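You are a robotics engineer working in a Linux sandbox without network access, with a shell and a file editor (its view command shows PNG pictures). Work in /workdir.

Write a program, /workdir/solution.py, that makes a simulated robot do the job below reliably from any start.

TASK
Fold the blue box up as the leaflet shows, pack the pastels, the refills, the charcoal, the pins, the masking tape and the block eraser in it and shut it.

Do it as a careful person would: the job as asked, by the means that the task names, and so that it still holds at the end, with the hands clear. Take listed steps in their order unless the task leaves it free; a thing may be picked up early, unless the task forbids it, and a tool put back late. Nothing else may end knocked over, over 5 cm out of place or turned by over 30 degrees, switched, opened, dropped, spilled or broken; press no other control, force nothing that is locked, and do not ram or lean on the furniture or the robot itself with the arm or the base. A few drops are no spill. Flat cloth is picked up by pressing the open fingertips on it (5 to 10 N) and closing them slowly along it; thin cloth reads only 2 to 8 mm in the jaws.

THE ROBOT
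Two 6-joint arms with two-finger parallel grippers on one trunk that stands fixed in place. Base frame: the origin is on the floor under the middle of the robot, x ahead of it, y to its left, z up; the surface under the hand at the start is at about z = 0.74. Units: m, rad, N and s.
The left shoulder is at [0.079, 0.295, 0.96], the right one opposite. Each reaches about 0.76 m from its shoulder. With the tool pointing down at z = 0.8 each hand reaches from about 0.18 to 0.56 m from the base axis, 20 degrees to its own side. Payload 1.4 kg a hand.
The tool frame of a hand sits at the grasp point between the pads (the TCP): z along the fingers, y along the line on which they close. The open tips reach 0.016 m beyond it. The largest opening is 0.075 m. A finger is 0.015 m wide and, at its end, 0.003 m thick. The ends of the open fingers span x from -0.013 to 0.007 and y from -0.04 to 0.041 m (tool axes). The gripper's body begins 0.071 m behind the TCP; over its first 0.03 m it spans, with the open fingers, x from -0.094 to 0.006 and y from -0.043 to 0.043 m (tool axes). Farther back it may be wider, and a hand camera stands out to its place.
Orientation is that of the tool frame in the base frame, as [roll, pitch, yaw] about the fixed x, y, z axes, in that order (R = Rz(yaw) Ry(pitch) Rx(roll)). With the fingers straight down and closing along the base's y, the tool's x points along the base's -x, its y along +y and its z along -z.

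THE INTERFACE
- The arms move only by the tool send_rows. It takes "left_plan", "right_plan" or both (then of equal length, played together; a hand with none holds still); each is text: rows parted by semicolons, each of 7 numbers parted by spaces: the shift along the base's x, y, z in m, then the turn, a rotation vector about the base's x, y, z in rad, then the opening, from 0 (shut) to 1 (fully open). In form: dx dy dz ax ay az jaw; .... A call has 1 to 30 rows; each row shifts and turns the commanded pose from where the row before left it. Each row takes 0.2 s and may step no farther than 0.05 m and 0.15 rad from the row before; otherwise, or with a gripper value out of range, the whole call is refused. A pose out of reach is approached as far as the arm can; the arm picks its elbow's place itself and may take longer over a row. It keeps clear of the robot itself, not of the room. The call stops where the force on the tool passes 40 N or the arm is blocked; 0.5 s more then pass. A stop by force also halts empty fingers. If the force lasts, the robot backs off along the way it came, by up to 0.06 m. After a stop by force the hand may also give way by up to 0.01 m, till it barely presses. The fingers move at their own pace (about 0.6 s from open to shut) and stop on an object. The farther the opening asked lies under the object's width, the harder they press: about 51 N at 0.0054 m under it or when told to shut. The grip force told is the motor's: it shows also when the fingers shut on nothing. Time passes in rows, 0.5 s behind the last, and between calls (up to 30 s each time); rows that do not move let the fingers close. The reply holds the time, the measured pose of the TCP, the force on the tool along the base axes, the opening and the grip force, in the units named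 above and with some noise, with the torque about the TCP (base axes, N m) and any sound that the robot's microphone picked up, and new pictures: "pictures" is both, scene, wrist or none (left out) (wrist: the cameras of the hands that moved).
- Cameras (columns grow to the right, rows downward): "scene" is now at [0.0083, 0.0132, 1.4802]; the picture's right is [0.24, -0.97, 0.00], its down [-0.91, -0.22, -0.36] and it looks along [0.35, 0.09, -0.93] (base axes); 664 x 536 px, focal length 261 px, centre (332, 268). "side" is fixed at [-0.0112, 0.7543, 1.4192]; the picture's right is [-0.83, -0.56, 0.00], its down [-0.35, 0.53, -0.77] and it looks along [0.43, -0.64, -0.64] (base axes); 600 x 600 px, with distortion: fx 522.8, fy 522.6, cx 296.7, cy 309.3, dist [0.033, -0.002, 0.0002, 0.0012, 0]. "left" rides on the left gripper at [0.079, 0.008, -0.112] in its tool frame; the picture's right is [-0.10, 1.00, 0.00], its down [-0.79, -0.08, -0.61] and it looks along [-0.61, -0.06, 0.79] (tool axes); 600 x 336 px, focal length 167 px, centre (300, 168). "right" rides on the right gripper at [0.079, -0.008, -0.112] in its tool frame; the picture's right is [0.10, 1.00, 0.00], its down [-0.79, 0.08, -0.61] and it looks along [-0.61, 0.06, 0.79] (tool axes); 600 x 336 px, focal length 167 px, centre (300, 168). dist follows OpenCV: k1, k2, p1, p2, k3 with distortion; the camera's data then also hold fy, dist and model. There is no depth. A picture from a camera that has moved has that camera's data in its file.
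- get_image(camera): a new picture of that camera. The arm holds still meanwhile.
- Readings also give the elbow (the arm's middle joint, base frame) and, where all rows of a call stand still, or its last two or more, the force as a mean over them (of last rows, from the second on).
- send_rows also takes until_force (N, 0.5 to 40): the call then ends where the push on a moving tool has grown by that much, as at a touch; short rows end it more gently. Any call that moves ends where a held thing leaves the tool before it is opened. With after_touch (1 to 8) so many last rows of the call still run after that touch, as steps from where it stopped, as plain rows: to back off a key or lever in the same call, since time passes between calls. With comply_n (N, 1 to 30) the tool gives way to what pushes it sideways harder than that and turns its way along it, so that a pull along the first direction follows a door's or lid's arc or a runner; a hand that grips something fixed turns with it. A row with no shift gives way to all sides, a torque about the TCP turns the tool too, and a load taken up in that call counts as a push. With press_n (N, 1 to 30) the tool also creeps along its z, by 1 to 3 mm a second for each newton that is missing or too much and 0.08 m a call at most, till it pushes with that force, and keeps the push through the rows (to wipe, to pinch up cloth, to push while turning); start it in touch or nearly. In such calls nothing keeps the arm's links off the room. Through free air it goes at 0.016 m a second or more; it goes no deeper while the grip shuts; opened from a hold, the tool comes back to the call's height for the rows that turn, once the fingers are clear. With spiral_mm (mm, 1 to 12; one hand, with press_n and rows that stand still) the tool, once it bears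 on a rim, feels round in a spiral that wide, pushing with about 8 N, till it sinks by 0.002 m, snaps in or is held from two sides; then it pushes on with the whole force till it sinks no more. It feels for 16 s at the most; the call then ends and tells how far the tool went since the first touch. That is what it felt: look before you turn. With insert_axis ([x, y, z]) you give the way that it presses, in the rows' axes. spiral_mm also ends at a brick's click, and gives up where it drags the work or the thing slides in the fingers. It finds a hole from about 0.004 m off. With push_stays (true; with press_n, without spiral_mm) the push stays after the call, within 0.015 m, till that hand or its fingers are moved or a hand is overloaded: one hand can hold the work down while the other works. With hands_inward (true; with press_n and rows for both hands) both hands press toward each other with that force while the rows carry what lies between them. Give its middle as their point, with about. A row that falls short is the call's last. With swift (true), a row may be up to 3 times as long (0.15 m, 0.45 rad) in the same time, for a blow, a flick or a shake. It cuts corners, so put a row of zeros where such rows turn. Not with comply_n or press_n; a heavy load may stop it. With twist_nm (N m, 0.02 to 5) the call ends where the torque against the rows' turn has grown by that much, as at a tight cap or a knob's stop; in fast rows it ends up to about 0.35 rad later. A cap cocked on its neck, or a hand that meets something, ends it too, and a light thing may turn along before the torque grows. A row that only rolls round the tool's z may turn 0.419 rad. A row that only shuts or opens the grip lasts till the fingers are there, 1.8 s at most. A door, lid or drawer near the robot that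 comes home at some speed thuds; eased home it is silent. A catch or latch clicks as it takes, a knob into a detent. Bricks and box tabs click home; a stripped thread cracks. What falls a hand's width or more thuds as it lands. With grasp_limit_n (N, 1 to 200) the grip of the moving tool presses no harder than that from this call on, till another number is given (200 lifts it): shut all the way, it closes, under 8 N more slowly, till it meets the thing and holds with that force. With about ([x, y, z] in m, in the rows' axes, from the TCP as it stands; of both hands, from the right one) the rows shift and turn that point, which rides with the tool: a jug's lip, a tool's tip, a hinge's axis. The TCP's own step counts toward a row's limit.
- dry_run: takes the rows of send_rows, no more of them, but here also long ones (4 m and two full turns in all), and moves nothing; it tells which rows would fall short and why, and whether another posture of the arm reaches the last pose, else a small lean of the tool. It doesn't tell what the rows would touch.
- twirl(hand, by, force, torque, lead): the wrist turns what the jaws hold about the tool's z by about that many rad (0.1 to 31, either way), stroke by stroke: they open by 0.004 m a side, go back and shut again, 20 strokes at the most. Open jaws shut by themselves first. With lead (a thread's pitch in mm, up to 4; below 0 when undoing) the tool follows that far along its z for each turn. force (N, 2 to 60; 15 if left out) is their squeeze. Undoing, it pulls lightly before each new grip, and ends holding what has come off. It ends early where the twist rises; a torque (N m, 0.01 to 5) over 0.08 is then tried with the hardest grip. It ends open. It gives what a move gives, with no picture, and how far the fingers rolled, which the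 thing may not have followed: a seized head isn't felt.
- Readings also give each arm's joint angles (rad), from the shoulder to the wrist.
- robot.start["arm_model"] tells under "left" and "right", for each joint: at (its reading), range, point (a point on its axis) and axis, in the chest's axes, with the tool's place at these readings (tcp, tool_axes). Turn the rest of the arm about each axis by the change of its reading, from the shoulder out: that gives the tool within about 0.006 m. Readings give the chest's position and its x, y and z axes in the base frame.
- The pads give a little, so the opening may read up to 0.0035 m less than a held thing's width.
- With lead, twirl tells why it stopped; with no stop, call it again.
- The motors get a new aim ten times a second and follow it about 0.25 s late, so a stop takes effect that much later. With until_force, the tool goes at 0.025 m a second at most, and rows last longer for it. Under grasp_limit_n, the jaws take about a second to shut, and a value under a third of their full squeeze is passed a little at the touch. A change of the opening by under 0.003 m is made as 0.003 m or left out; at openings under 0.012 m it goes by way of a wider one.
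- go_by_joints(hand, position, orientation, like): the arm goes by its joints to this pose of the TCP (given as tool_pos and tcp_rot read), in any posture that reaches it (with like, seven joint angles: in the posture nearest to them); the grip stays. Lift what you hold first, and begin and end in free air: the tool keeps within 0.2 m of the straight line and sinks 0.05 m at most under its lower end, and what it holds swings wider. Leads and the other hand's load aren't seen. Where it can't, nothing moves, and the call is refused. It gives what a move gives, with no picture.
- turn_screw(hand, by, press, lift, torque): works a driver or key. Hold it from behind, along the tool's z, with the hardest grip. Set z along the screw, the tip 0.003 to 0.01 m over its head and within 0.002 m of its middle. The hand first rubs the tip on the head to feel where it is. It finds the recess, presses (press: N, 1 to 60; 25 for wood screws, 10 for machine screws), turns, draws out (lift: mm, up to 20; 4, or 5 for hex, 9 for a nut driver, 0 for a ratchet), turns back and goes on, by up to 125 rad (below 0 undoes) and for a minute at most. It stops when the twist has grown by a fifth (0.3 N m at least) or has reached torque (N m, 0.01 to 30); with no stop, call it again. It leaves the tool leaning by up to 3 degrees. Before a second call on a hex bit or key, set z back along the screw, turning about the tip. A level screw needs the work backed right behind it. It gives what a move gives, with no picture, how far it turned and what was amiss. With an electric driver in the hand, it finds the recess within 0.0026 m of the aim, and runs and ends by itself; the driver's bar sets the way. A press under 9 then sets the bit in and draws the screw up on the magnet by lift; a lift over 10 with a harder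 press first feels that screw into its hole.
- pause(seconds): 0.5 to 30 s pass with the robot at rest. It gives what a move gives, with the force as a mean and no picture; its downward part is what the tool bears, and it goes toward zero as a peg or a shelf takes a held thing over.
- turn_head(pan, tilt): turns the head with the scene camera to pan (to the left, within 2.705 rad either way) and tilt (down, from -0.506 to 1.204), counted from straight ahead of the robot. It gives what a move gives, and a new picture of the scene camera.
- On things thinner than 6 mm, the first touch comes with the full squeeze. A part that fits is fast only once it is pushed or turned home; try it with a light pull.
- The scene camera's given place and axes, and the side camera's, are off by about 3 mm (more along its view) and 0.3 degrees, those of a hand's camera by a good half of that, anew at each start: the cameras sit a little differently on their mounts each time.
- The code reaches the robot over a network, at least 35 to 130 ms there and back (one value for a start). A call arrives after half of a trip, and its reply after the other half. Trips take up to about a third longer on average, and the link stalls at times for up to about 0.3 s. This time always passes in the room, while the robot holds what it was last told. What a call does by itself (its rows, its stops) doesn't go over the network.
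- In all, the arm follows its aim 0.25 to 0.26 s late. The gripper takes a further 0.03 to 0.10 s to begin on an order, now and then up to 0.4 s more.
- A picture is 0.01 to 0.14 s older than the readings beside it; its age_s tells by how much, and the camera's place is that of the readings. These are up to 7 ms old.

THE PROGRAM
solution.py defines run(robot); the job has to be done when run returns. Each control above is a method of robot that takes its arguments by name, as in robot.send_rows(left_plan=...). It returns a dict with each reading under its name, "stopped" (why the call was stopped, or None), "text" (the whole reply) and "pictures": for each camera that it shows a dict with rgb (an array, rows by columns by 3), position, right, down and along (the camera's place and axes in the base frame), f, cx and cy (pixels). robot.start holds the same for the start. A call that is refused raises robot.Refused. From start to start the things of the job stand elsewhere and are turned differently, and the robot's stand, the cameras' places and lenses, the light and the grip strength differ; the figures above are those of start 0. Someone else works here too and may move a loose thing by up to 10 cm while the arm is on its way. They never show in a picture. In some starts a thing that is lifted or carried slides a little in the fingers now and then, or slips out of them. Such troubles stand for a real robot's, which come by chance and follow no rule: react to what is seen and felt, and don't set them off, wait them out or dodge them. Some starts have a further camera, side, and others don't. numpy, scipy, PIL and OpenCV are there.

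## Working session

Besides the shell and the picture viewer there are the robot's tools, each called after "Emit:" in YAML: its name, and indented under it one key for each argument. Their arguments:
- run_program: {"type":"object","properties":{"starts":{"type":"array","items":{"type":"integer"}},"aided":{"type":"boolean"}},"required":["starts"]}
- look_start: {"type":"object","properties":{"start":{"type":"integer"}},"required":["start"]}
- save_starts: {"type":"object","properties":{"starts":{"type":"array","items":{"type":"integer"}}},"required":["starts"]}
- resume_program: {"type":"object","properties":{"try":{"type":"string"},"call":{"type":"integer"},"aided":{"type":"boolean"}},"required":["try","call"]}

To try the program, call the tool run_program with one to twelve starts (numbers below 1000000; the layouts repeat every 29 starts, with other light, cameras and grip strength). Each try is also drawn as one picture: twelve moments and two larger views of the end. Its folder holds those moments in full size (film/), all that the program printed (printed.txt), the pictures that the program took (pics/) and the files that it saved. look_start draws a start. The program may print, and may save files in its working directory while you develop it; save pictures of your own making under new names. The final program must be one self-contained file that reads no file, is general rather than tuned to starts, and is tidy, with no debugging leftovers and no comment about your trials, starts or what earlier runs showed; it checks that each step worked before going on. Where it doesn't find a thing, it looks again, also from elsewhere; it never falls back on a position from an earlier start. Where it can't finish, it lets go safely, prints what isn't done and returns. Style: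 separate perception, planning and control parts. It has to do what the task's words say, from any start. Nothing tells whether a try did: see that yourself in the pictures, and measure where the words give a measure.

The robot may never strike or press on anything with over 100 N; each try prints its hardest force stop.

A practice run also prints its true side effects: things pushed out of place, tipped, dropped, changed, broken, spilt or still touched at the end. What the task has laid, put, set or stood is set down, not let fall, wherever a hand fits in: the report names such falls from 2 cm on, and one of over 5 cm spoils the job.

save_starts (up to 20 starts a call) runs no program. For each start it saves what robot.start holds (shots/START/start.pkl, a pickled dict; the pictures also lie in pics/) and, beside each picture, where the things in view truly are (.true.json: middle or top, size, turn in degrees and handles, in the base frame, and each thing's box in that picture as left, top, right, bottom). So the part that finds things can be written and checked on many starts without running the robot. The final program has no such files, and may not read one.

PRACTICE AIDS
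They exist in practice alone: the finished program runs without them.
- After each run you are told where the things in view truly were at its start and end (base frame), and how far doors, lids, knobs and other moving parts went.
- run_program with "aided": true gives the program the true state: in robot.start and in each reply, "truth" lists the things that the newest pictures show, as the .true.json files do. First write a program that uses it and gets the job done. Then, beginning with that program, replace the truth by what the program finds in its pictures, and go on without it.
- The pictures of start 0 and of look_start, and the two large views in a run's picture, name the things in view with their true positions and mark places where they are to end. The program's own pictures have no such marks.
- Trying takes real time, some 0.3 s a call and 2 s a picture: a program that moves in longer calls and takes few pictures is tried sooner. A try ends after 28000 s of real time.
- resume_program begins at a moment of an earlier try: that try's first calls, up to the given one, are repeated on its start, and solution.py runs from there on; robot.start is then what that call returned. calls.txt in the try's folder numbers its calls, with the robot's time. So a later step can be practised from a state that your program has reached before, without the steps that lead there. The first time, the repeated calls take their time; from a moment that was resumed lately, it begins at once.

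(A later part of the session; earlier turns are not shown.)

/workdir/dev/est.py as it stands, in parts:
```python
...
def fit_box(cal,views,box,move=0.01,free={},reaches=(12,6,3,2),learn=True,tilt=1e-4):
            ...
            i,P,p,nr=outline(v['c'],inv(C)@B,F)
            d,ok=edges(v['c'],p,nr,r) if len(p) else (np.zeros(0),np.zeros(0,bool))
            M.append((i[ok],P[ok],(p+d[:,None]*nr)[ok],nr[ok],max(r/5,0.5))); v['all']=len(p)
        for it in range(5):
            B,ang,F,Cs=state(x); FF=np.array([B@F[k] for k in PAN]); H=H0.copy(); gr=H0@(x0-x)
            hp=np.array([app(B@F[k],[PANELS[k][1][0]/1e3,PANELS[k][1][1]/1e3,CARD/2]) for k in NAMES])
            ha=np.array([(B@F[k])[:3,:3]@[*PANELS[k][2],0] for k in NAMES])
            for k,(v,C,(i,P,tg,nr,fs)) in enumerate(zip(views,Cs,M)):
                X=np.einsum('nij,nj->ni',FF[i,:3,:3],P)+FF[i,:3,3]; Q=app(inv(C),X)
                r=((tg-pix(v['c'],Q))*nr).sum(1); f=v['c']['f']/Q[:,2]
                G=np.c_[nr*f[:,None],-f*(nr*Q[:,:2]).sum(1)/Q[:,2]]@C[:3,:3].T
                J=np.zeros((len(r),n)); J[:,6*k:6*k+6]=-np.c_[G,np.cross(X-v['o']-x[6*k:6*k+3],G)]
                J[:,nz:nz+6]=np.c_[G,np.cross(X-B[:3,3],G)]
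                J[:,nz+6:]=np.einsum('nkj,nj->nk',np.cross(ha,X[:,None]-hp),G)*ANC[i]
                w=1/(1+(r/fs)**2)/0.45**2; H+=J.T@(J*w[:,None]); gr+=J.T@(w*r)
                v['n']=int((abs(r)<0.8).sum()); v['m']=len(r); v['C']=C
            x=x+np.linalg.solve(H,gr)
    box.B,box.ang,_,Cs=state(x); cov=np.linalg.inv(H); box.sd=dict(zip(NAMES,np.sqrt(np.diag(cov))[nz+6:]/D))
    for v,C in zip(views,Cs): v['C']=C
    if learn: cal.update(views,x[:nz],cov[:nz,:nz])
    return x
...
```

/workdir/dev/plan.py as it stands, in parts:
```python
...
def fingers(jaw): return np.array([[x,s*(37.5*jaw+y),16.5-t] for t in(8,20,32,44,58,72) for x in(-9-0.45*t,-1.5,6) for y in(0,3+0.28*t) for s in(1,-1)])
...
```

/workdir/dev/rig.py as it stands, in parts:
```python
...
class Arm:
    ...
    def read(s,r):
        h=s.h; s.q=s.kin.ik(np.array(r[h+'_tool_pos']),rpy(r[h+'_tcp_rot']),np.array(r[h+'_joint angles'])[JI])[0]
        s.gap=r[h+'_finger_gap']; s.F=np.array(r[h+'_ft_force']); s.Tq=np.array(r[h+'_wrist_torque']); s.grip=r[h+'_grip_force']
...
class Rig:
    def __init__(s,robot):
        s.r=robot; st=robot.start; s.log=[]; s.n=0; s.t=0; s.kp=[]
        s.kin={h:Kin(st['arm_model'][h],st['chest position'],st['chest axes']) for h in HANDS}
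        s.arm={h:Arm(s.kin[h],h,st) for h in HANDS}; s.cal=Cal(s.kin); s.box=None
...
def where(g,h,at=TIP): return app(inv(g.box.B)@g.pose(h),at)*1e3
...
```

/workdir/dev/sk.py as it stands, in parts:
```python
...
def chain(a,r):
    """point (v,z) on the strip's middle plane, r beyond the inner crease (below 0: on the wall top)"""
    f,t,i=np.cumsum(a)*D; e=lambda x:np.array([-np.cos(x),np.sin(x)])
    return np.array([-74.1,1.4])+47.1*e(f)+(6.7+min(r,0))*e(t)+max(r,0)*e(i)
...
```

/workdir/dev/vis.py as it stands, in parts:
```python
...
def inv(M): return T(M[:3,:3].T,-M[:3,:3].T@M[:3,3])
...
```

```bash
mkdir -p /workdir/src; cd /workdir; cat > src/a_geometry.py <<'E'
"""Fold the blue mailer box, pack six things in it and shut it.

The file has these parts: geometry, models, perception, planning, control, skills, job.
Lengths are in mm, forces in N and angles in degrees; only joint angles and rotation
vectors are in rad.

The box frame lies under the middle of the floor panel: u runs across the blank, away
from the robot, v along it toward the lid, z up.  "Near" and "far" are as the robot sees
them.  The angle of a crease is 0 where the card lies flat.
"""
import itertools
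import re
from dataclasses import dataclass, field, replace

import cv2
import numpy as np
from scipy.optimize import minimize

# ======================================================================================
# Geometry
# ======================================================================================

DEG = np.pi / 180
X, Y, Z = np.eye(3)
ZERO = np.zeros(3)


def rotation(vector):
    return cv2.Rodrigues(np.asarray(vector, float))[0]


def rotation_vector(matrix):
    return cv2.Rodrigues(matrix)[0].ravel()


def about(axis, degrees):
    return rotation(axis * degrees * DEG)


def frame(turn=np.eye(3), origin=ZERO):
    pose = np.eye(4)
    pose[:3, :3], pose[:3, 3] = turn, origin
    return pose


def apply(pose, points):
    return np.asarray(points) @ pose[:3, :3].T + pose[:3, 3]


def invert(pose):
    return frame(pose[:3, :3].T, -pose[:3, :3].T @ pose[:3, 3])


def blend(first, second, share):
    turn = rotation(share * rotation_vector(second[:3, :3] @ first[:3, :3].T))
    return frame(turn @ first[:3, :3], first[:3, 3] + share * (second[:3, 3] - first[:3, 3]))


def twisted(twist, pivot):
    """The motion that shifts by twist[:3] and turns by twist[3:] about a pivot."""
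    turn = rotation(twist[3:])
    return frame(turn, pivot + twist[:3] - turn @ pivot)


def direction(degrees):
    return np.array([np.cos(degrees * DEG), np.sin(degrees * DEG)])


def heading(vector):
    return np.arctan2(vector[1], vector[0]) / DEG


def wrap(degrees, period=360):
    return (degrees + period / 2) % period - period / 2


def lattice(*axes):
    return np.array(list(itertools.product(*axes)), float)


E
cat > src/b_models.py <<'E'
# ======================================================================================
# Models: the arms and the box
# ======================================================================================

HANDS = ("left", "right")
OTHER = {"left": "right", "right": "left"}
SIDE = {"left": 1, "right": -1}
JOINTS = [0, 1, 3, 4, 5, 6]             # the six that move, of the seven that are read
TABLE = 740.0
OPEN = 75.0
DOWN = np.diag([-1.0, 1.0, -1.0])       # fingers down, hand camera toward the robot
TIP = np.array([-1.5, 0.0, 16.5])       # between the fingertips, in the tool frame
TIP_CORNER = np.array([6.0, 0.0, 16.5])  # what touches first when the fingers lean forward


class Chain:
    """Kinematics of one arm, as its motors read."""

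    def __init__(self, start, hand):
        model = start["arm_model"][hand]
        chest = frame(np.array(start["chest axes"]).T, 1000 * np.array(start["chest position"]))
        self.zero = np.array(model["at"])[JOINTS]
        self.low, self.high = np.array(model["range"])[JOINTS].T
        self.points = apply(chest, 1000 * np.array(model["point"])[JOINTS])
        axes = np.array(model["axis"])[JOINTS] @ chest[:3, :3].T
        self.axes = axes / np.linalg.norm(axes, axis=1)[:, None]
        turn = rotation(rotation_vector(chest[:3, :3] @ np.array(model["tool_axes"]).T @ DOWN))
        self.tool = frame(turn @ DOWN, apply(chest, 1000 * np.array(model["tcp"])))

    def forward(self, angles):
        """The tool's pose, and a point on and the direction of each joint's axis."""
        turn, shift, points, axes = np.eye(3), ZERO, [], []
        for point, axis, angle in zip(self.points, self.axes, angles - self.zero):
            points.append(turn @ point + shift)
            axes.append(turn @ axis)
            turn = turn @ rotation(axis * angle)
            shift = points[-1] - turn @ point
        return frame(turn, shift) @ self.tool, np.array(points), np.array(axes)

    def jacobian(self, angles):
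        pose, points, axes = self.forward(angles)
        return pose, np.vstack([np.cross(axes, pose[:3, 3] - points).T, axes.T])

    def solve(self, goal, angles=None, rounds=40):
        """The joint angles nearest to a pose, and by how much they miss it."""
        if angles is None:
            wrist = apply(goal, [-44, 0, -167]) - self.points[0]
            swivel = wrap(heading(wrist) - heading(self.points[3] - self.points[0])) * DEG
            angles = np.array([self.zero[0] + swivel * self.axes[0, 2], 0.7, 1.5, 0.6, 1.57, 0.0])
        weights, miss = np.array([1, 1, 1, 200, 200, 200]), np.inf
        for _ in range(rounds):
            pose, jacobian = self.jacobian(angles)
            error = weights * np.r_[goal[:3, 3] - pose[:3, 3],
                                    rotation_vector(goal[:3, :3] @ pose[:3, :3].T)]
            before, miss = miss, np.linalg.norm(error)
            if miss < 0.02 or abs(before - miss) < 1e-3 * miss:
                break
            jacobian = jacobian * weights[:, None]
            step = np.linalg.solve(jacobian.T @ jacobian + 20 * np.eye(6), jacobian.T @ error)
            angles = np.clip(angles + step * 0.4 / max(abs(step).max(), 0.4), self.low, self.high)
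        return angles, miss

    def slack(self, angles):
        """The way left to a joint's stop or to the stretched elbow."""
        return min((angles - self.low).min(), (self.high - angles).min(), angles[2] - 0.55)


# The arm as balls.  On the hand: x, y, z and radius in the tool frame, the first four
# riding on the fingers.  On the links: shares of the joints' points, and radius.
HAND_BALLS = np.array([
    [-7, -23, -5, 13], [1, 6, 2, 6], [-4, 7, -51, 8], [-5, 15, -26, 14], [-76, 50, -66, 4],
    [-76, -50, -66, 4], [-5, 40, -68, 10], [-6, -44, -60, 11], [-63, 4, -93, 26],
    [-40, -7, -135, 32], [80, 6, -119, 9], [29, -5, -121, 8], [-52, 5, -184, 36]], float)
LINK_BALLS = np.array([
    [0, 0, 1, 0, 0, 0, 53], [0, 0, 0, 1, 0, 0, 50], [0, 0, .33, .67, 0, 0, 39],
    [0, 0, .67, .33, 0, 0, 44], [0, 0, 0, 0, 1, 0, 47], [0, 0, 0, .5, .5, 0, 50]])
RADII = np.r_[HAND_BALLS[:, 3], LINK_BALLS[:, 6]]
PALM = lattice(np.linspace(-94, 6, 6), np.linspace(-43, 43, 5), [-71, -101])
HAND_BODY = np.r_[PALM, lattice([30, 60, 80, 98], [-22, 0, 22], [-100, -135]),
                  lattice([-79, -44, -9], [-35, 0, 35], [-130, -165])]


def finger_points(gap, side, heights=(8, 20, 32, 44, 58, 72)):
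    """Points on one finger (tool frame), at these distances from its tip."""
    return np.array([[x, side * (gap / 2 + y), TIP[2] - height] for height in heights
                     for x in (-9 - 0.45 * height, -1.5, 6) for y in (0, 3 + 0.28 * height)])


def arm_balls(chain, angles, gap):
    pose, points, _ = chain.forward(angles)
    on_hand = HAND_BALLS[:, :3].copy()
    on_hand[:4, 1] += gap / 2 * np.array([1, -1, 1, -1])
    return np.r_[apply(pose, on_hand), LINK_BALLS[:, :6] @ points]


CARD = 2.8


@dataclass(frozen=True)
class Panel:
    """A piece of the blank, in the box frame with the blank flat."""
    parent: str
    hinge: tuple        # a point on its crease
    outward: float      # heading from the crease to the opposite edge
    outline: list

    @property
    def across(self):
        return np.r_[direction(self.outward), 0]

    @property
    def axis(self):
        return np.cross(self.across, Z)

    @property
    def length(self):
        return ((np.array(self.outline) - self.hinge) @ self.across[:2]).max()

    @property
    def width(self):
        return np.ptp(np.array(self.outline) @ self.axis[:2])


def blank_panels():
    def mirrored(half):
        return half + [(-u, v) for u, v in half[::-1]]

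    panels = {
        "floor": Panel("", (0, 0), 0, mirrored([(96.4, -74.1), (96.4, 74.1)])),
        "front": Panel("floor", (0, -74.1), -90, mirrored([(97.8, -121.2), (97.8, -74.1)])),
        "top": Panel("front", (0, -121.2), -90, mirrored([(93.6, -127.9), (93.6, -121.2)])),
        "inner": Panel("top", (0, -127.9), -90, mirrored([
            (36, -172.6), (37.5, -175.4), (68.5, -175.4), (70, -172.6), (90.5, -172.6),
            (93.6, -127.9)])),
        "back": Panel("floor", (0, 74.1), 90, mirrored([(96.4, 74.1), (96.4, 122)])),
        "lid": Panel("back", (0, 121.2), 90, mirrored([(92.5, 121.2), (92.5, 259.2)])),
        "flap": Panel("lid", (0, 259.2), 90, mirrored([(87, 259.2), (75, 297.5)]))}
    for side, sign, outward in (("near", -1, 180), ("far", 1, 0)):
        for name, parent, hinge, way, outline in (
                (side, "floor", (96.4, 0), outward,
                 [(96.4, -71.5), (143.4, -71.5), (143.4, 71.5), (96.4, 71.5)]),
                (side + " front ear", side, (120, -70.8), -90,
                 [(99.6, -130), (131, -130), (141.5, -110.5), (141.5, -70.8), (99.6, -70.8)]),
                (side + " back ear", side, (120, 70.5), 90,
                 [(99.6, 70.5), (141.5, 70.5), (141.5, 105), (131, 125), (99.6, 125)]),
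                (side + " wing", "lid", (92, 203), outward,
                 [(92, 127), (98.5, 128), (105, 132), (112, 139), (121, 151.5), (131, 169),
                  (131, 237), (92, 252)])):
            panels[name] = Panel(parent, (sign * hinge[0], hinge[1]), way,
                                 [(sign * u, v) for u, v in outline][::sign])
    return panels


PANELS = blank_panels()
CREASES = [name for name in PANELS if name != "floor"]
STRIP = ("front", "top", "inner")       # the three panels of the double front wall


def lineage(name):
    """The creases that carry a panel."""
    return [] if name == "floor" else [name] + lineage(PANELS[name].parent)


def panel_frames(angles):
    """For each panel the motion from the flat blank to where it is."""
    frames = {"floor": np.eye(4)}
    for name in CREASES:
        panel = PANELS[name]
        fold = np.r_[ZERO, panel.axis * angles.get(name, 0) * DEG]
        frames[name] = frames[panel.parent] @ twisted(fold, np.r_[panel.hinge, CARD / 2])
    return frames


def crease_moment(name, angle, rest):
    """The moment (N mm) that holds a crease at an angle beyond where it rests."""
    per_mm = np.interp(angle, [45, 86, 120, 160], [1.7, 1.25, 1.0, 0.9])
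    return PANELS[name].width * per_mm * np.clip((angle - rest) / 25, 0, 1)


@dataclass(frozen=True)
class Box:
    x: float
    y: float
    yaw: float
    angles: dict

    @property
    def pose(self):
        return frame(about(Z, self.yaw), (self.x, self.y, TABLE))

    def folded(self, angles):
        return replace(self, angles={**self.angles, **angles})

    def placed(self, x, y, yaw):
        return replace(self, x=x, y=y, yaw=yaw)

    def corners(self):
        """The corners of all panels, in the base frame."""
        frames = panel_frames(self.angles)
        return np.vstack([apply(self.pose @ frames[name], [(*p, 0) for p in panel.outline])
                          for name, panel in PANELS.items()])


E
cat > src/c_perception.py <<'E'
# ======================================================================================
# Perception
# ======================================================================================

class Belief:
    """A Gaussian belief about how hands and cameras lie off their readings, and about the box.

    For each arm: joint offsets, their ripple, sag, backlash, the shift and turn of the whole
    arm, and those of its camera's mount.  Then the scene camera, the box's x, y and yaw, and
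    the angles of the creases.
    """
    ARM_MEAN = np.r_[[0] * 18, 0, 5e-4, 2e-4, 2e-4, 1e-4, 0, 0, 8e-4, 0, 28e-4, 25e-4, 0,
                     0, 0, 0, 0, -0.015, 0, [0] * 6]
    ARM_SPREAD = np.r_[0.007, 0.007, 0.007, 0.035, 0.025, 0.045, [12e-4] * 12, [6e-4] * 6,
                       [2e-3] * 6, 6, 6, 2.5, 0.008, 0.011, 0.008, [1.4] * 3, [25e-4] * 3]
    LINK_MASSES = np.array([1.47, 0.98, 0.47, 0.4, 0.7])
    PARTS = {"left": slice(0, 42), "right": slice(42, 84), "scene": slice(84, 90)}
    PLACE = slice(90, 93)
    BOX = slice(90, 93 + len(CREASES))

    def __init__(self, chains):
        self.chains = chains
        self.mean = np.r_[self.ARM_MEAN, self.ARM_MEAN, np.zeros(9 + len(CREASES))]
        self.cover = np.diag(np.r_[self.ARM_SPREAD, self.ARM_SPREAD, 3, 3, 5, [0.005] * 3,
                                   [10] * 3, [0.2] * len(CREASES)] ** 2)

    @property
    def box(self):
        return as_box(self.mean[self.BOX])

    def doubt(self, name):
        index = self.PLACE.stop + CREASES.index(name)
        return np.sqrt(self.cover[index, index])

    def _reset(self, index, value, spread):
        self.cover[index], self.cover[:, index] = 0, 0
        self.mean[index], self.cover[index, index] = value, spread ** 2

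    def expect_place(self, place, spread):
        for offset, (value, scale) in enumerate(zip(place, (1, 1, 0.4))):
            self._reset(self.PLACE.start + offset, value, spread * scale)

    def expect_angles(self, angles, spread):
        for name, value in angles.items():
            self._reset(self.PLACE.stop + CREASES.index(name), value, spread)

    def loosen(self, spread):
        """The box has been touched: it may have slid, and its bent creases have crept."""
        creep = [1.0 if abs(angle) > 3 else 0.05 for angle in self.box.angles.values()]
        self.cover[self.BOX, self.BOX] += np.diag(np.r_[spread, spread, 0.4 * spread, creep] ** 2)

    def _effects(self, hand, angles, camera=False):
        """How each parameter of an arm moves its tool, or its camera, at these joint angles."""
        pose, points, axes = self.chains[hand].forward(angles)
        place = pose[:3, 3]
        jacobian = np.vstack([np.cross(axes, place - points).T, axes.T])
        centres = np.array([points[1:3].mean(0), points[2:4].mean(0), points[3], points[5],
                            apply(pose, [-44, 0, -90])])
        weight = np.array([0] + [
            np.cross(self.LINK_MASSES[j - 1:] @ (centres[j - 1:] - points[j]), -0.00981 * Z)
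            @ axes[j] for j in range(1, 6)])

        def mounted(turn, pivot):
            return np.block([[turn, np.cross(turn.T, place - pivot).T], [np.zeros((3, 3)), turn]])

        return np.c_[jacobian, jacobian * np.sin(2 * angles), jacobian * np.cos(2 * angles),
                     jacobian * weight, jacobian * np.tanh(weight / 0.1),
                     mounted(np.eye(3), points[0]),
                     mounted(pose[:3, :3], apply(pose, [79, 0, -112])) * camera]

    def _offset(self, hand, angles):
        return self._effects(hand, angles) @ self.mean[self.PARTS[hand]]

    def tool_pose(self, hand, angles):
        """Where the tool truly is at these readings."""
        pose = self.chains[hand].forward(angles)[0]
        return twisted(self._offset(hand, angles), pose[:3, 3]) @ pose

    def readings_for(self, hand, goal, angles):
        """The readings, near the given ones, at which the tool truly has a pose."""
        for _ in range(3):
            before = angles
            pose = twisted(-self._offset(hand, angles), goal[:3, 3]) @ goal
            angles, miss = self.chains[hand].solve(pose, angles)
            if abs(angles - before).max() < 0.02:
                break
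        return angles, miss

    def camera_link(self, name, angles):
        """How the belief moves a camera: (matrix, noise of one picture, pivot)."""
        link = np.zeros((6, len(self.mean)))
        if name not in HANDS:
            link[:, self.PARTS[name]] = np.eye(6)
            return link, np.diag([1e-3] * 3 + [1e-6] * 3) ** 2, None
        link[:, self.PARTS[name]] = self._effects(name, angles, camera=True)
        pose, jacobian = self.chains[name].jacobian(angles)
        noise = jacobian @ jacobian.T * 0.0016 ** 2 + np.diag([0.1] * 3 + [0.0012] * 3) ** 2
        return link, noise, pose[:3, 3]

    def prior(self, views):
        """The belief about the views' cameras and the box: (matrix, mean, covariance)."""
        link = np.vstack([view.link for view in views] + [np.eye(len(self.mean))[self.BOX]])
        cover = link @ self.cover @ link.T
        for k, view in enumerate(views):
            cover[6 * k:6 * k + 6, 6 * k:6 * k + 6] += view.noise
        return link, link @ self.mean, cover

    def absorb(self, views, fit):
        link, mean, cover = self.prior(views)
        gain = np.linalg.solve(cover, link @ self.cover).T
        self.mean = self.mean + gain @ (fit.values - mean)
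        self.cover = self.cover - gain @ (cover - fit.cover) @ gain.T
        self.cover = (self.cover + self.cover.T) / 2

    def absorb_mount(self, hand, slopes, errors, spread):
        """Take in pixel errors that a shift of the hand's camera on its mount explains."""
        link = np.zeros((len(errors), len(self.mean)))
        link[:, self.PARTS[hand].stop - 6:self.PARTS[hand].stop - 3] = slopes
        cover = link @ self.cover @ link.T + spread ** 2 * np.eye(len(errors))
        gain = np.linalg.solve(cover, link @ self.cover).T
        self.mean = self.mean + gain @ (errors - link @ self.mean)
        self.cover = self.cover - gain @ cover @ gain.T


def as_box(values):
    return Box(*values[:3], dict(zip(CREASES, values[3:])))


@dataclass
class Camera:
    pose: np.ndarray
    focal: float
    centre: np.ndarray
    shape: tuple

    def pixels(self, points):
        return self.flatten(apply(invert(self.pose), points))

    def flatten(self, local):
        return self.focal * local[..., :2] / np.maximum(local[..., 2:], 1.0) + self.centre

    def on_level(self, pixel, height):
        """The point at this height that a pixel shows."""
        ray = self.pose[:3, :3] @ np.r_[(pixel - self.centre) / self.focal, 1]
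        return self.pose[:3, 3] + ray * (height - self.pose[2, 3]) / ray[2]


def sample(image, pixels, beyond=0):
    pixels = pixels.astype(np.float32)
    return cv2.remap(image, pixels[..., 0], pixels[..., 1], cv2.INTER_LINEAR, borderValue=beyond)


def blur(image, sigma):
    return cv2.GaussianBlur(image, (0, 0), sigma)


class View:
    """A picture, its camera, and which of its pixels show blue card or the robot."""

    def __init__(self, name, picture, belief, postures):
        self.name = name
        axes = np.array([picture["right"], picture["down"], picture["along"]], float).T
        left, _, right = np.linalg.svd(axes)
        self.told = Camera(frame(left @ right, 1000 * np.array(picture["position"])), picture["f"],
                           np.array([picture["cx"], picture["cy"]]) - 0.5, picture["rgb"].shape[:2])
        self.link, self.noise, pivot = belief.camera_link(name, postures.get(name, [None])[0])
        self.pivot = self.told.pose[:3, 3] if pivot is None else pivot
        self.camera = self.moved(self.link @ belief.mean)
        self.colour = balanced(picture["rgb"])
        smooth = blur(self.colour, 0.6)
        blueness = (smooth[..., 2] - smooth[..., 0]) / (smooth.sum(2) + 0.15)
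        self.blue = np.clip((blueness - 0.04) / 0.14, 0, 1)
        self.free = free_of_arms(self.camera, name, belief, postures)

    def moved(self, twist):
        return replace(self.told, pose=twisted(twist, self.pivot) @ self.told.pose)


def balanced(rgb):
    """The picture scaled so that the white table reads about (1, 1, 1)."""
    image = rgb.astype(np.float32)
    some = blur(image, 1.5)[::4, ::4].reshape(-1, 3)
    grey = some[np.ptp(some, axis=1) < 0.25 * some.max(1)]
    grey = grey if len(grey) > 50 else some
    bright = grey[grey.sum(1) >= np.percentile(grey.sum(1), 80)]
    return image / np.median(bright, axis=0)


def free_of_arms(camera, name, belief, postures):
    """1 where no arm can be in the picture."""
    hidden = np.zeros(camera.shape, np.uint8)
    to_camera = invert(camera.pose)
    for hand, (angles, gap) in postures.items():
        tool = to_camera @ belief.tool_pose(hand, angles)
        parts = [finger_points(gap, side, (0, 36, 80)) for side in (1, -1)] + [PALM * [1, 1.3, 1]]
        if hand != name:
            parts.append(HAND_BODY[len(PALM):])
            balls = apply(to_camera, arm_balls(belief.chains[hand], angles, gap))
            for ball, radius in zip(balls[8:], RADII[8:] + 8):
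                if ball[2] > radius:
                    cv2.circle(hidden, camera.flatten(ball).astype(int).tolist(),
                               int(radius * camera.focal * np.linalg.norm(ball) / ball[2] ** 2), 1, -1)
        for points in parts:
            local = apply(tool, points)
            if (local[:, 2] > 20).sum() > 2:
                hull = cv2.convexHull(camera.flatten(local[local[:, 2] > 20]).astype(np.int32))
                cv2.fillConvexPoly(hidden, hull, 1)
    return 1 - cv2.dilate(hidden, np.ones((7, 7), np.uint8)).astype(np.float32)


# ---- the box in a picture ------------------------------------------------------------

def panel_edges(name):
    """(start, end, whether the edge is cut rather than creased) round a panel."""
    hinges = [p for key, p in PANELS.items() if key != "floor" and name in (key, p.parent)]
    corners = np.array(PANELS[name].outline, float)
    return [(a, b, not any(abs((np.array([a, b]) - p.hinge) @ p.across[:2]).max() < 1.6
                           for p in hinges))
            for a, b in zip(corners, np.roll(corners, -1, 0))]


def edge_marks():
    """Points along all edges: their panel's number, place and direction."""
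    marks = []
    for number, name in enumerate(PANELS):
        for start, end, _ in EDGES[name]:
            length = np.linalg.norm(end - start)
            count = int(length / 4)
            marks += [[number, *(start + (end - start) * (k + 0.5) / count), CARD / 2,
                       *(end - start) / length, 0] for k in range(count)]
    marks = np.array(marks)
    return marks[:, 0].astype(int), marks[:, 1:4], marks[:, 4:]


EDGES = {name: panel_edges(name) for name in PANELS}
MARK_PANEL, MARK_PLACE, MARK_WAY = edge_marks()
CARRIED = np.array([[crease in lineage(name) for crease in CREASES] for name in PANELS])


def render(camera, box, fine=2):
    """The box as a camera sees it: the share of blue in each pixel, and inverse depth."""
    height, width = np.array(camera.shape) * fine
    blue, nearness = np.zeros((2, height, width), np.float32)

    def paint(corners, normal, value):
        if corners[:, 2].min() < 15:
            corners = cut_off(corners, 15)
        if len(corners) < 3:
            return
        pixels = (camera.flatten(corners) + 0.5) * fine - 0.5
        left, top = np.maximum(pixels.min(0).astype(int), 0)
        right, bottom = np.minimum(pixels.max(0).astype(int) + 2, (width, height))
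        if right <= left or bottom <= top:
            return
        mask = np.zeros((bottom - top, right - left), np.uint8)
        cv2.fillPoly(mask, [np.round((pixels - (left, top)) * 16).astype(np.int32)], 1, shift=4)
        plane = (normal / (normal @ corners[0])).astype(np.float32)
        across, down = [(((np.arange(a, b) + 0.5) / fine - 0.5 - c) / camera.focal).astype(np.float32)
                        for a, b, c in zip((left, top), (right, bottom), camera.centre)]
        near = np.minimum(plane[0] * across + (plane[1] * down + plane[2])[:, None],
                          np.float32(1 / corners[:, 2].min()))
        front = (mask > 0) & (near > nearness[top:bottom, left:right])
        np.copyto(nearness[top:bottom, left:right], near, where=front)
        np.copyto(blue[top:bottom, left:right], np.float32(value), where=front)

    to_camera = invert(camera.pose) @ box.pose
    for name, fold in panel_frames(box.angles).items():
        pose = to_camera @ fold
        normal = pose[:3, 2]
        under = apply(pose, [(*corner, 0) for corner in PANELS[name].outline])
        over = under + CARD * normal
        if normal @ under[0] > 0:
            paint(under, normal, 1)
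        if normal @ over[0] < 0:
            paint(over, normal, 1)
        for k, (start, end, cut) in enumerate(EDGES[name]):
            outward = pose[:3, :2] @ [end[1] - start[1], start[0] - end[0]]
            if outward @ under[k] < 0:
                following = (k + 1) % len(under)
                paint(np.array([under[k], under[following], over[following], over[k]]),
                      outward, not cut)
    size = camera.shape[::-1]
    return (cv2.resize(blue, size, interpolation=cv2.INTER_AREA),
            cv2.resize(nearness, size, interpolation=cv2.INTER_NEAREST))


def cut_off(corners, depth):
    """The part of a polygon that lies deeper than this."""
    kept = []
    for a, b in zip(corners, np.roll(corners, -1, 0)):
        if a[2] >= depth:
            kept.append(a)
        if (a[2] >= depth) != (b[2] >= depth):
            kept.append(a + (b - a) * (depth - a[2]) / (b[2] - a[2]))
    return np.array(kept)


@dataclass
class Marks:
    """Edge points that should show in a view, each with the profile of blue across it."""
    index: np.ndarray
    pixel: np.ndarray
    normal: np.ndarray
    profile: np.ndarray


def profiles(image, pixel, normal, reach):
    """Three parallel cuts across each edge point, in steps of half a pixel."""
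    steps = np.arange(-reach, reach + 0.1, 0.5)[:, None]
    along = normal[:, ::-1] * [1, -1]
    return np.array([sample(image, (pixel + side * along)[:, None] + steps * normal[:, None])
                     for side in (-1.5, 0, 1.5)])


def mark_places(box, index):
    frames = np.array([box.pose @ fold for fold in panel_frames(box.angles).values()])
    frames = frames[MARK_PANEL[index]]
    return (np.einsum("nij,nj->ni", frames[:, :3, :3], MARK_PLACE[index]) + frames[:, :3, 3],
            np.einsum("nij,nj->ni", frames[:, :3, :3], MARK_WAY[index]))


def visible_marks(camera, free, box, without=()):
    blue, nearness = render(camera, box)
    index = np.flatnonzero(~CARRIED[:, [CREASES.index(name) for name in without]].any(1)[MARK_PANEL])
    place, way = mark_places(box, index)
    depth = apply(invert(camera.pose), place)[:, 2]
    pixel = camera.pixels(place)
    along = camera.pixels(place + way) - pixel
    stride = np.linalg.norm(along, axis=1)
    normal = along[:, ::-1] * [1, -1] / (stride[:, None] + 1e-9)
    cuts = profiles(blur(blue, 0.7), pixel, normal, 4)
    profile = cuts.mean(0)
    slope = np.diff(profile, axis=1) ** 2
    good = ((depth > 40) & (stride * depth > 0.25 * camera.focal)
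            & (sample(nearness, pixel[:, None])[:, 0] * (depth - 6) < 1)
            & (profiles(free, pixel, normal, 4).min((0, 2)) > 0.9)
            & (np.ptp(profile, axis=1) > 0.3)
            & (abs(cuts[0] - cuts[2]).max(1) < 0.5 * np.ptp(profile, axis=1))
            & (slope[:, 3:-3].sum(1) > 0.6 * slope.sum(1)))
    return Marks(index[good], pixel[good], normal[good], profile[good])


def match_marks(view, marks, reach):
    """How far along its normal each mark's profile is found, and whether it is."""
    seen = profiles(view.blue, marks.pixel, marks.normal, reach + 4).mean(0)
    windows = np.lib.stride_tricks.sliding_window_view(seen, marks.profile.shape[1], axis=1)
    wanted = marks.profile - marks.profile.mean(1, keepdims=True)
    level = windows.mean(2)
    product = np.einsum("nsk,nk->ns", windows, wanted) / wanted.shape[1]
    likeness = product / (wanted.std(1)[:, None] * windows.std(2) + 1e-6)
    shifts = np.arange(-reach, reach + 0.1, 0.5)
    usable = ((likeness > 0.75) & (product > 0.35 * wanted.var(1)[:, None])
              & (abs(level - marks.profile.mean(1, keepdims=True)) < 0.35))
    score = np.where(usable, likeness - 0.15 * (shifts / reach) ** 2, -1)
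    best, rows = score[:, 1:-1].argmax(1) + 1, np.arange(len(seen))
    before, peak, after = (likeness[rows, best + k] for k in (-1, 0, 1))
    fine = np.clip((after - before) / (2 * np.maximum(2 * peak - before - after, 1e-3)), -1, 1)
    return shifts[best] + 0.5 * fine, score[rows, best] > 0


def mark_slopes(camera, box, index, normal):
    """Pixels that marks move along their normals: per mm of their places, per value of the box."""
    place = mark_places(box, index)[0]
    local = apply(invert(camera.pose), place)
    scale = camera.focal / local[:, 2:]
    by_place = scale * np.c_[normal, -(normal * local[:, :2]).sum(1) / local[:, 2]]
    by_place = by_place @ camera.pose[:3, :3].T
    frames = panel_frames(box.angles)
    hinges = np.array([apply(box.pose @ frames[n], [*PANELS[n].hinge, CARD / 2]) for n in CREASES])
    axes = np.array([(box.pose @ frames[n])[:3, :3] @ PANELS[n].axis for n in CREASES])
    by_fold = np.einsum("nkj,nj->nk", np.cross(axes, place[:, None] - hinges), by_place)
    by_yaw = np.cross(place - box.pose[:3, 3], by_place)[:, 2]
    return place, by_place, np.c_[by_place[:, :2], by_yaw * DEG,
                                  by_fold * CARRIED[MARK_PANEL[index]] * DEG]


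@dataclass
class Fit:
    """The twists of the views' cameras followed by the values of the box, and their support."""
    values: np.ndarray
    cover: np.ndarray = None
    panel: np.ndarray = None        # of each mark that should show: its panel's number
    found: np.ndarray = None        # and whether it was found in its place

    @property
    def box(self):
        return as_box(self.values[-3 - len(CREASES):])

    def support(self, name=None):
        """The share of the edges that were found: of all, or of those a crease carries."""
        chosen = self.found if name is None else self.found[CARRIED[self.panel, CREASES.index(name)]]
        return chosen.sum() / max(len(chosen), 8 if name else 40)


def fit_box(views, mean, cover, start, reaches, without=()):
    """Move cameras and box, against a Gaussian prior, till the box's edges lie on those seen.

    Bright surroundings eat into the blue by part of a pixel: one more unknown for each view.
    """
    count, size = len(views), len(mean)
    stiffness = np.zeros((size + count, size + count))
    stiffness[:size, :size], stiffness[size:, size:] = np.linalg.inv(cover), np.eye(count) / 0.3 ** 2
    mean, values = np.r_[mean, [0.4] * count], np.r_[start, [0.4] * count]
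    for reach in reaches:
        targets = []
        for k, view in enumerate(views):
            marks = visible_marks(view.moved(values[6 * k:6 * k + 6]), view.free,
                                  Fit(values[:size]).box, without)
            span = reach if view.name in HANDS else max(2, reach // 2)
            if len(marks.index):
                targets.append((k, marks, span, *match_marks(view, marks, span)))
        for _ in range(4):
            normal, pull, panel, found = stiffness.copy(), stiffness @ (mean - values), [], []
            box = Fit(values[:size]).box
            for k, marks, span, shift, matched in targets:
                twist = values[6 * k:6 * k + 6]
                camera = views[k].moved(twist)
                place, by_place, by_box = mark_slopes(camera, box, marks.index, marks.normal)
                slopes = np.zeros((len(place), size + count))
                slopes[:, 6 * k:6 * k + 6] = -np.c_[
                    by_place, np.cross(place - views[k].pivot - twist[:3], by_place)]
                slopes[:, 6 * count:size] = by_box
                slopes[:, size + k] = marks.profile[:, -1] - marks.profile[:, 0]
                error = (shift + ((marks.pixel - camera.pixels(place)) * marks.normal).sum(1)
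                         - slopes[:, size + k] * values[size + k])
                weight = matched / (1 + (error / max(span / 5, 0.6)) ** 2) / 0.6 ** 2
                normal += slopes.T @ (slopes * weight[:, None])
                pull += slopes.T @ (weight * error)
                panel += MARK_PANEL[marks.index].tolist()
                found += (matched & (abs(error) < 1.3)).tolist()
            values = values + np.linalg.solve(normal, pull)
    return Fit(values[:size], np.linalg.inv(normal)[:size, :size],
               np.array(panel, int), np.array(found, bool))


def likeliest_angles(views, fit, ranges):
    """Of the creases' angles within these (low, high, step), those that look most like the views."""
    cameras = [view.moved(fit.values[6 * k:6 * k + 6]) for k, view in enumerate(views)]

    def best_of(candidates, sigma):
        seen = [blur(view.blue, sigma) for view in views]

        def mismatch(angles):
            box = fit.box.folded(angles)
            return sum(((blur(render(camera, box, 1)[0], sigma + 0.2) - blue) ** 2 * view.free).sum()
                       for camera, view, blue in zip(cameras, views, seen))

        return min(candidates, key=mismatch)

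    grid = itertools.product(*(np.arange(low, high + 1, step) for low, high, step in ranges.values()))
    best = best_of([dict(zip(ranges, angles)) for angles in grid], 1.5 * len(ranges))
    for name, (_, _, step) in ranges.items():
        best = best_of([{**best, name: best[name] + step * k / 3} for k in range(-2, 3)], 1.2)
    return best


def observe_box(belief, views, ranges=None, reaches=(14, 7, 3)):
    """Fit the box to the views; creases with a range are searched for.  A good fit is kept."""
    ranges = ranges or {}
    _, mean, cover = belief.prior(views)
    fit = fit_box(views, mean, cover, mean, reaches, without=ranges)
    if ranges:
        angles = likeliest_angles(views, fit, ranges)
        belief.expect_angles(angles, 8)
        _, mean, cover = belief.prior(views)
        for name, angle in angles.items():
            fit.values[CREASES.index(name) - len(CREASES)] = angle
    fit = fit_box(views, mean, cover, fit.values, (6, 3, 2) if ranges else (2,))
    if fit.support() > 0.55:
        belief.absorb(views, fit)
    return fit


E
python3 - <<'E'
import pickle
for n in range(29):
    p=pickle.load(open(f'/workdir/shots/{n}/start.pkl','rb'))['pictures']
    print(n,[(k[0],round(v['f']),'dist' in v) for k,v in p.items()],end='; ') if n%4==0 or any('dist' in p[k] for k in('scene','left','right')) else None
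E
```

```text
0 [('s', 261, False), ('r', 167, False), ('l', 167, False), ('s', 523, True)]; 4 [('s', 342, False), ('r', 167, False), ('l', 167, False), ('s', 495, True)]; 8 [('s', 340, False), ('r', 167, False), ('l', 167, False), ('s', 592, True)]; 12 [('s', 333, False), ('r', 167, False), ('l', 167, False), ('s', 758, True)]; 16 [('s', 343, False), ('r', 167, False), ('l', 167, False), ('s', 611, True)]; 20 [('s', 272, False), ('r', 167, False), ('l', 167, False), ('s', 740, True)]; 24 [('s', 275, False), ('r', 167, False), ('l', 167, False), ('s', 505, True)]; 28 [('s', 262, False), ('r', 167, False), ('l', 167, False), ('s', 473, True)]; 
```

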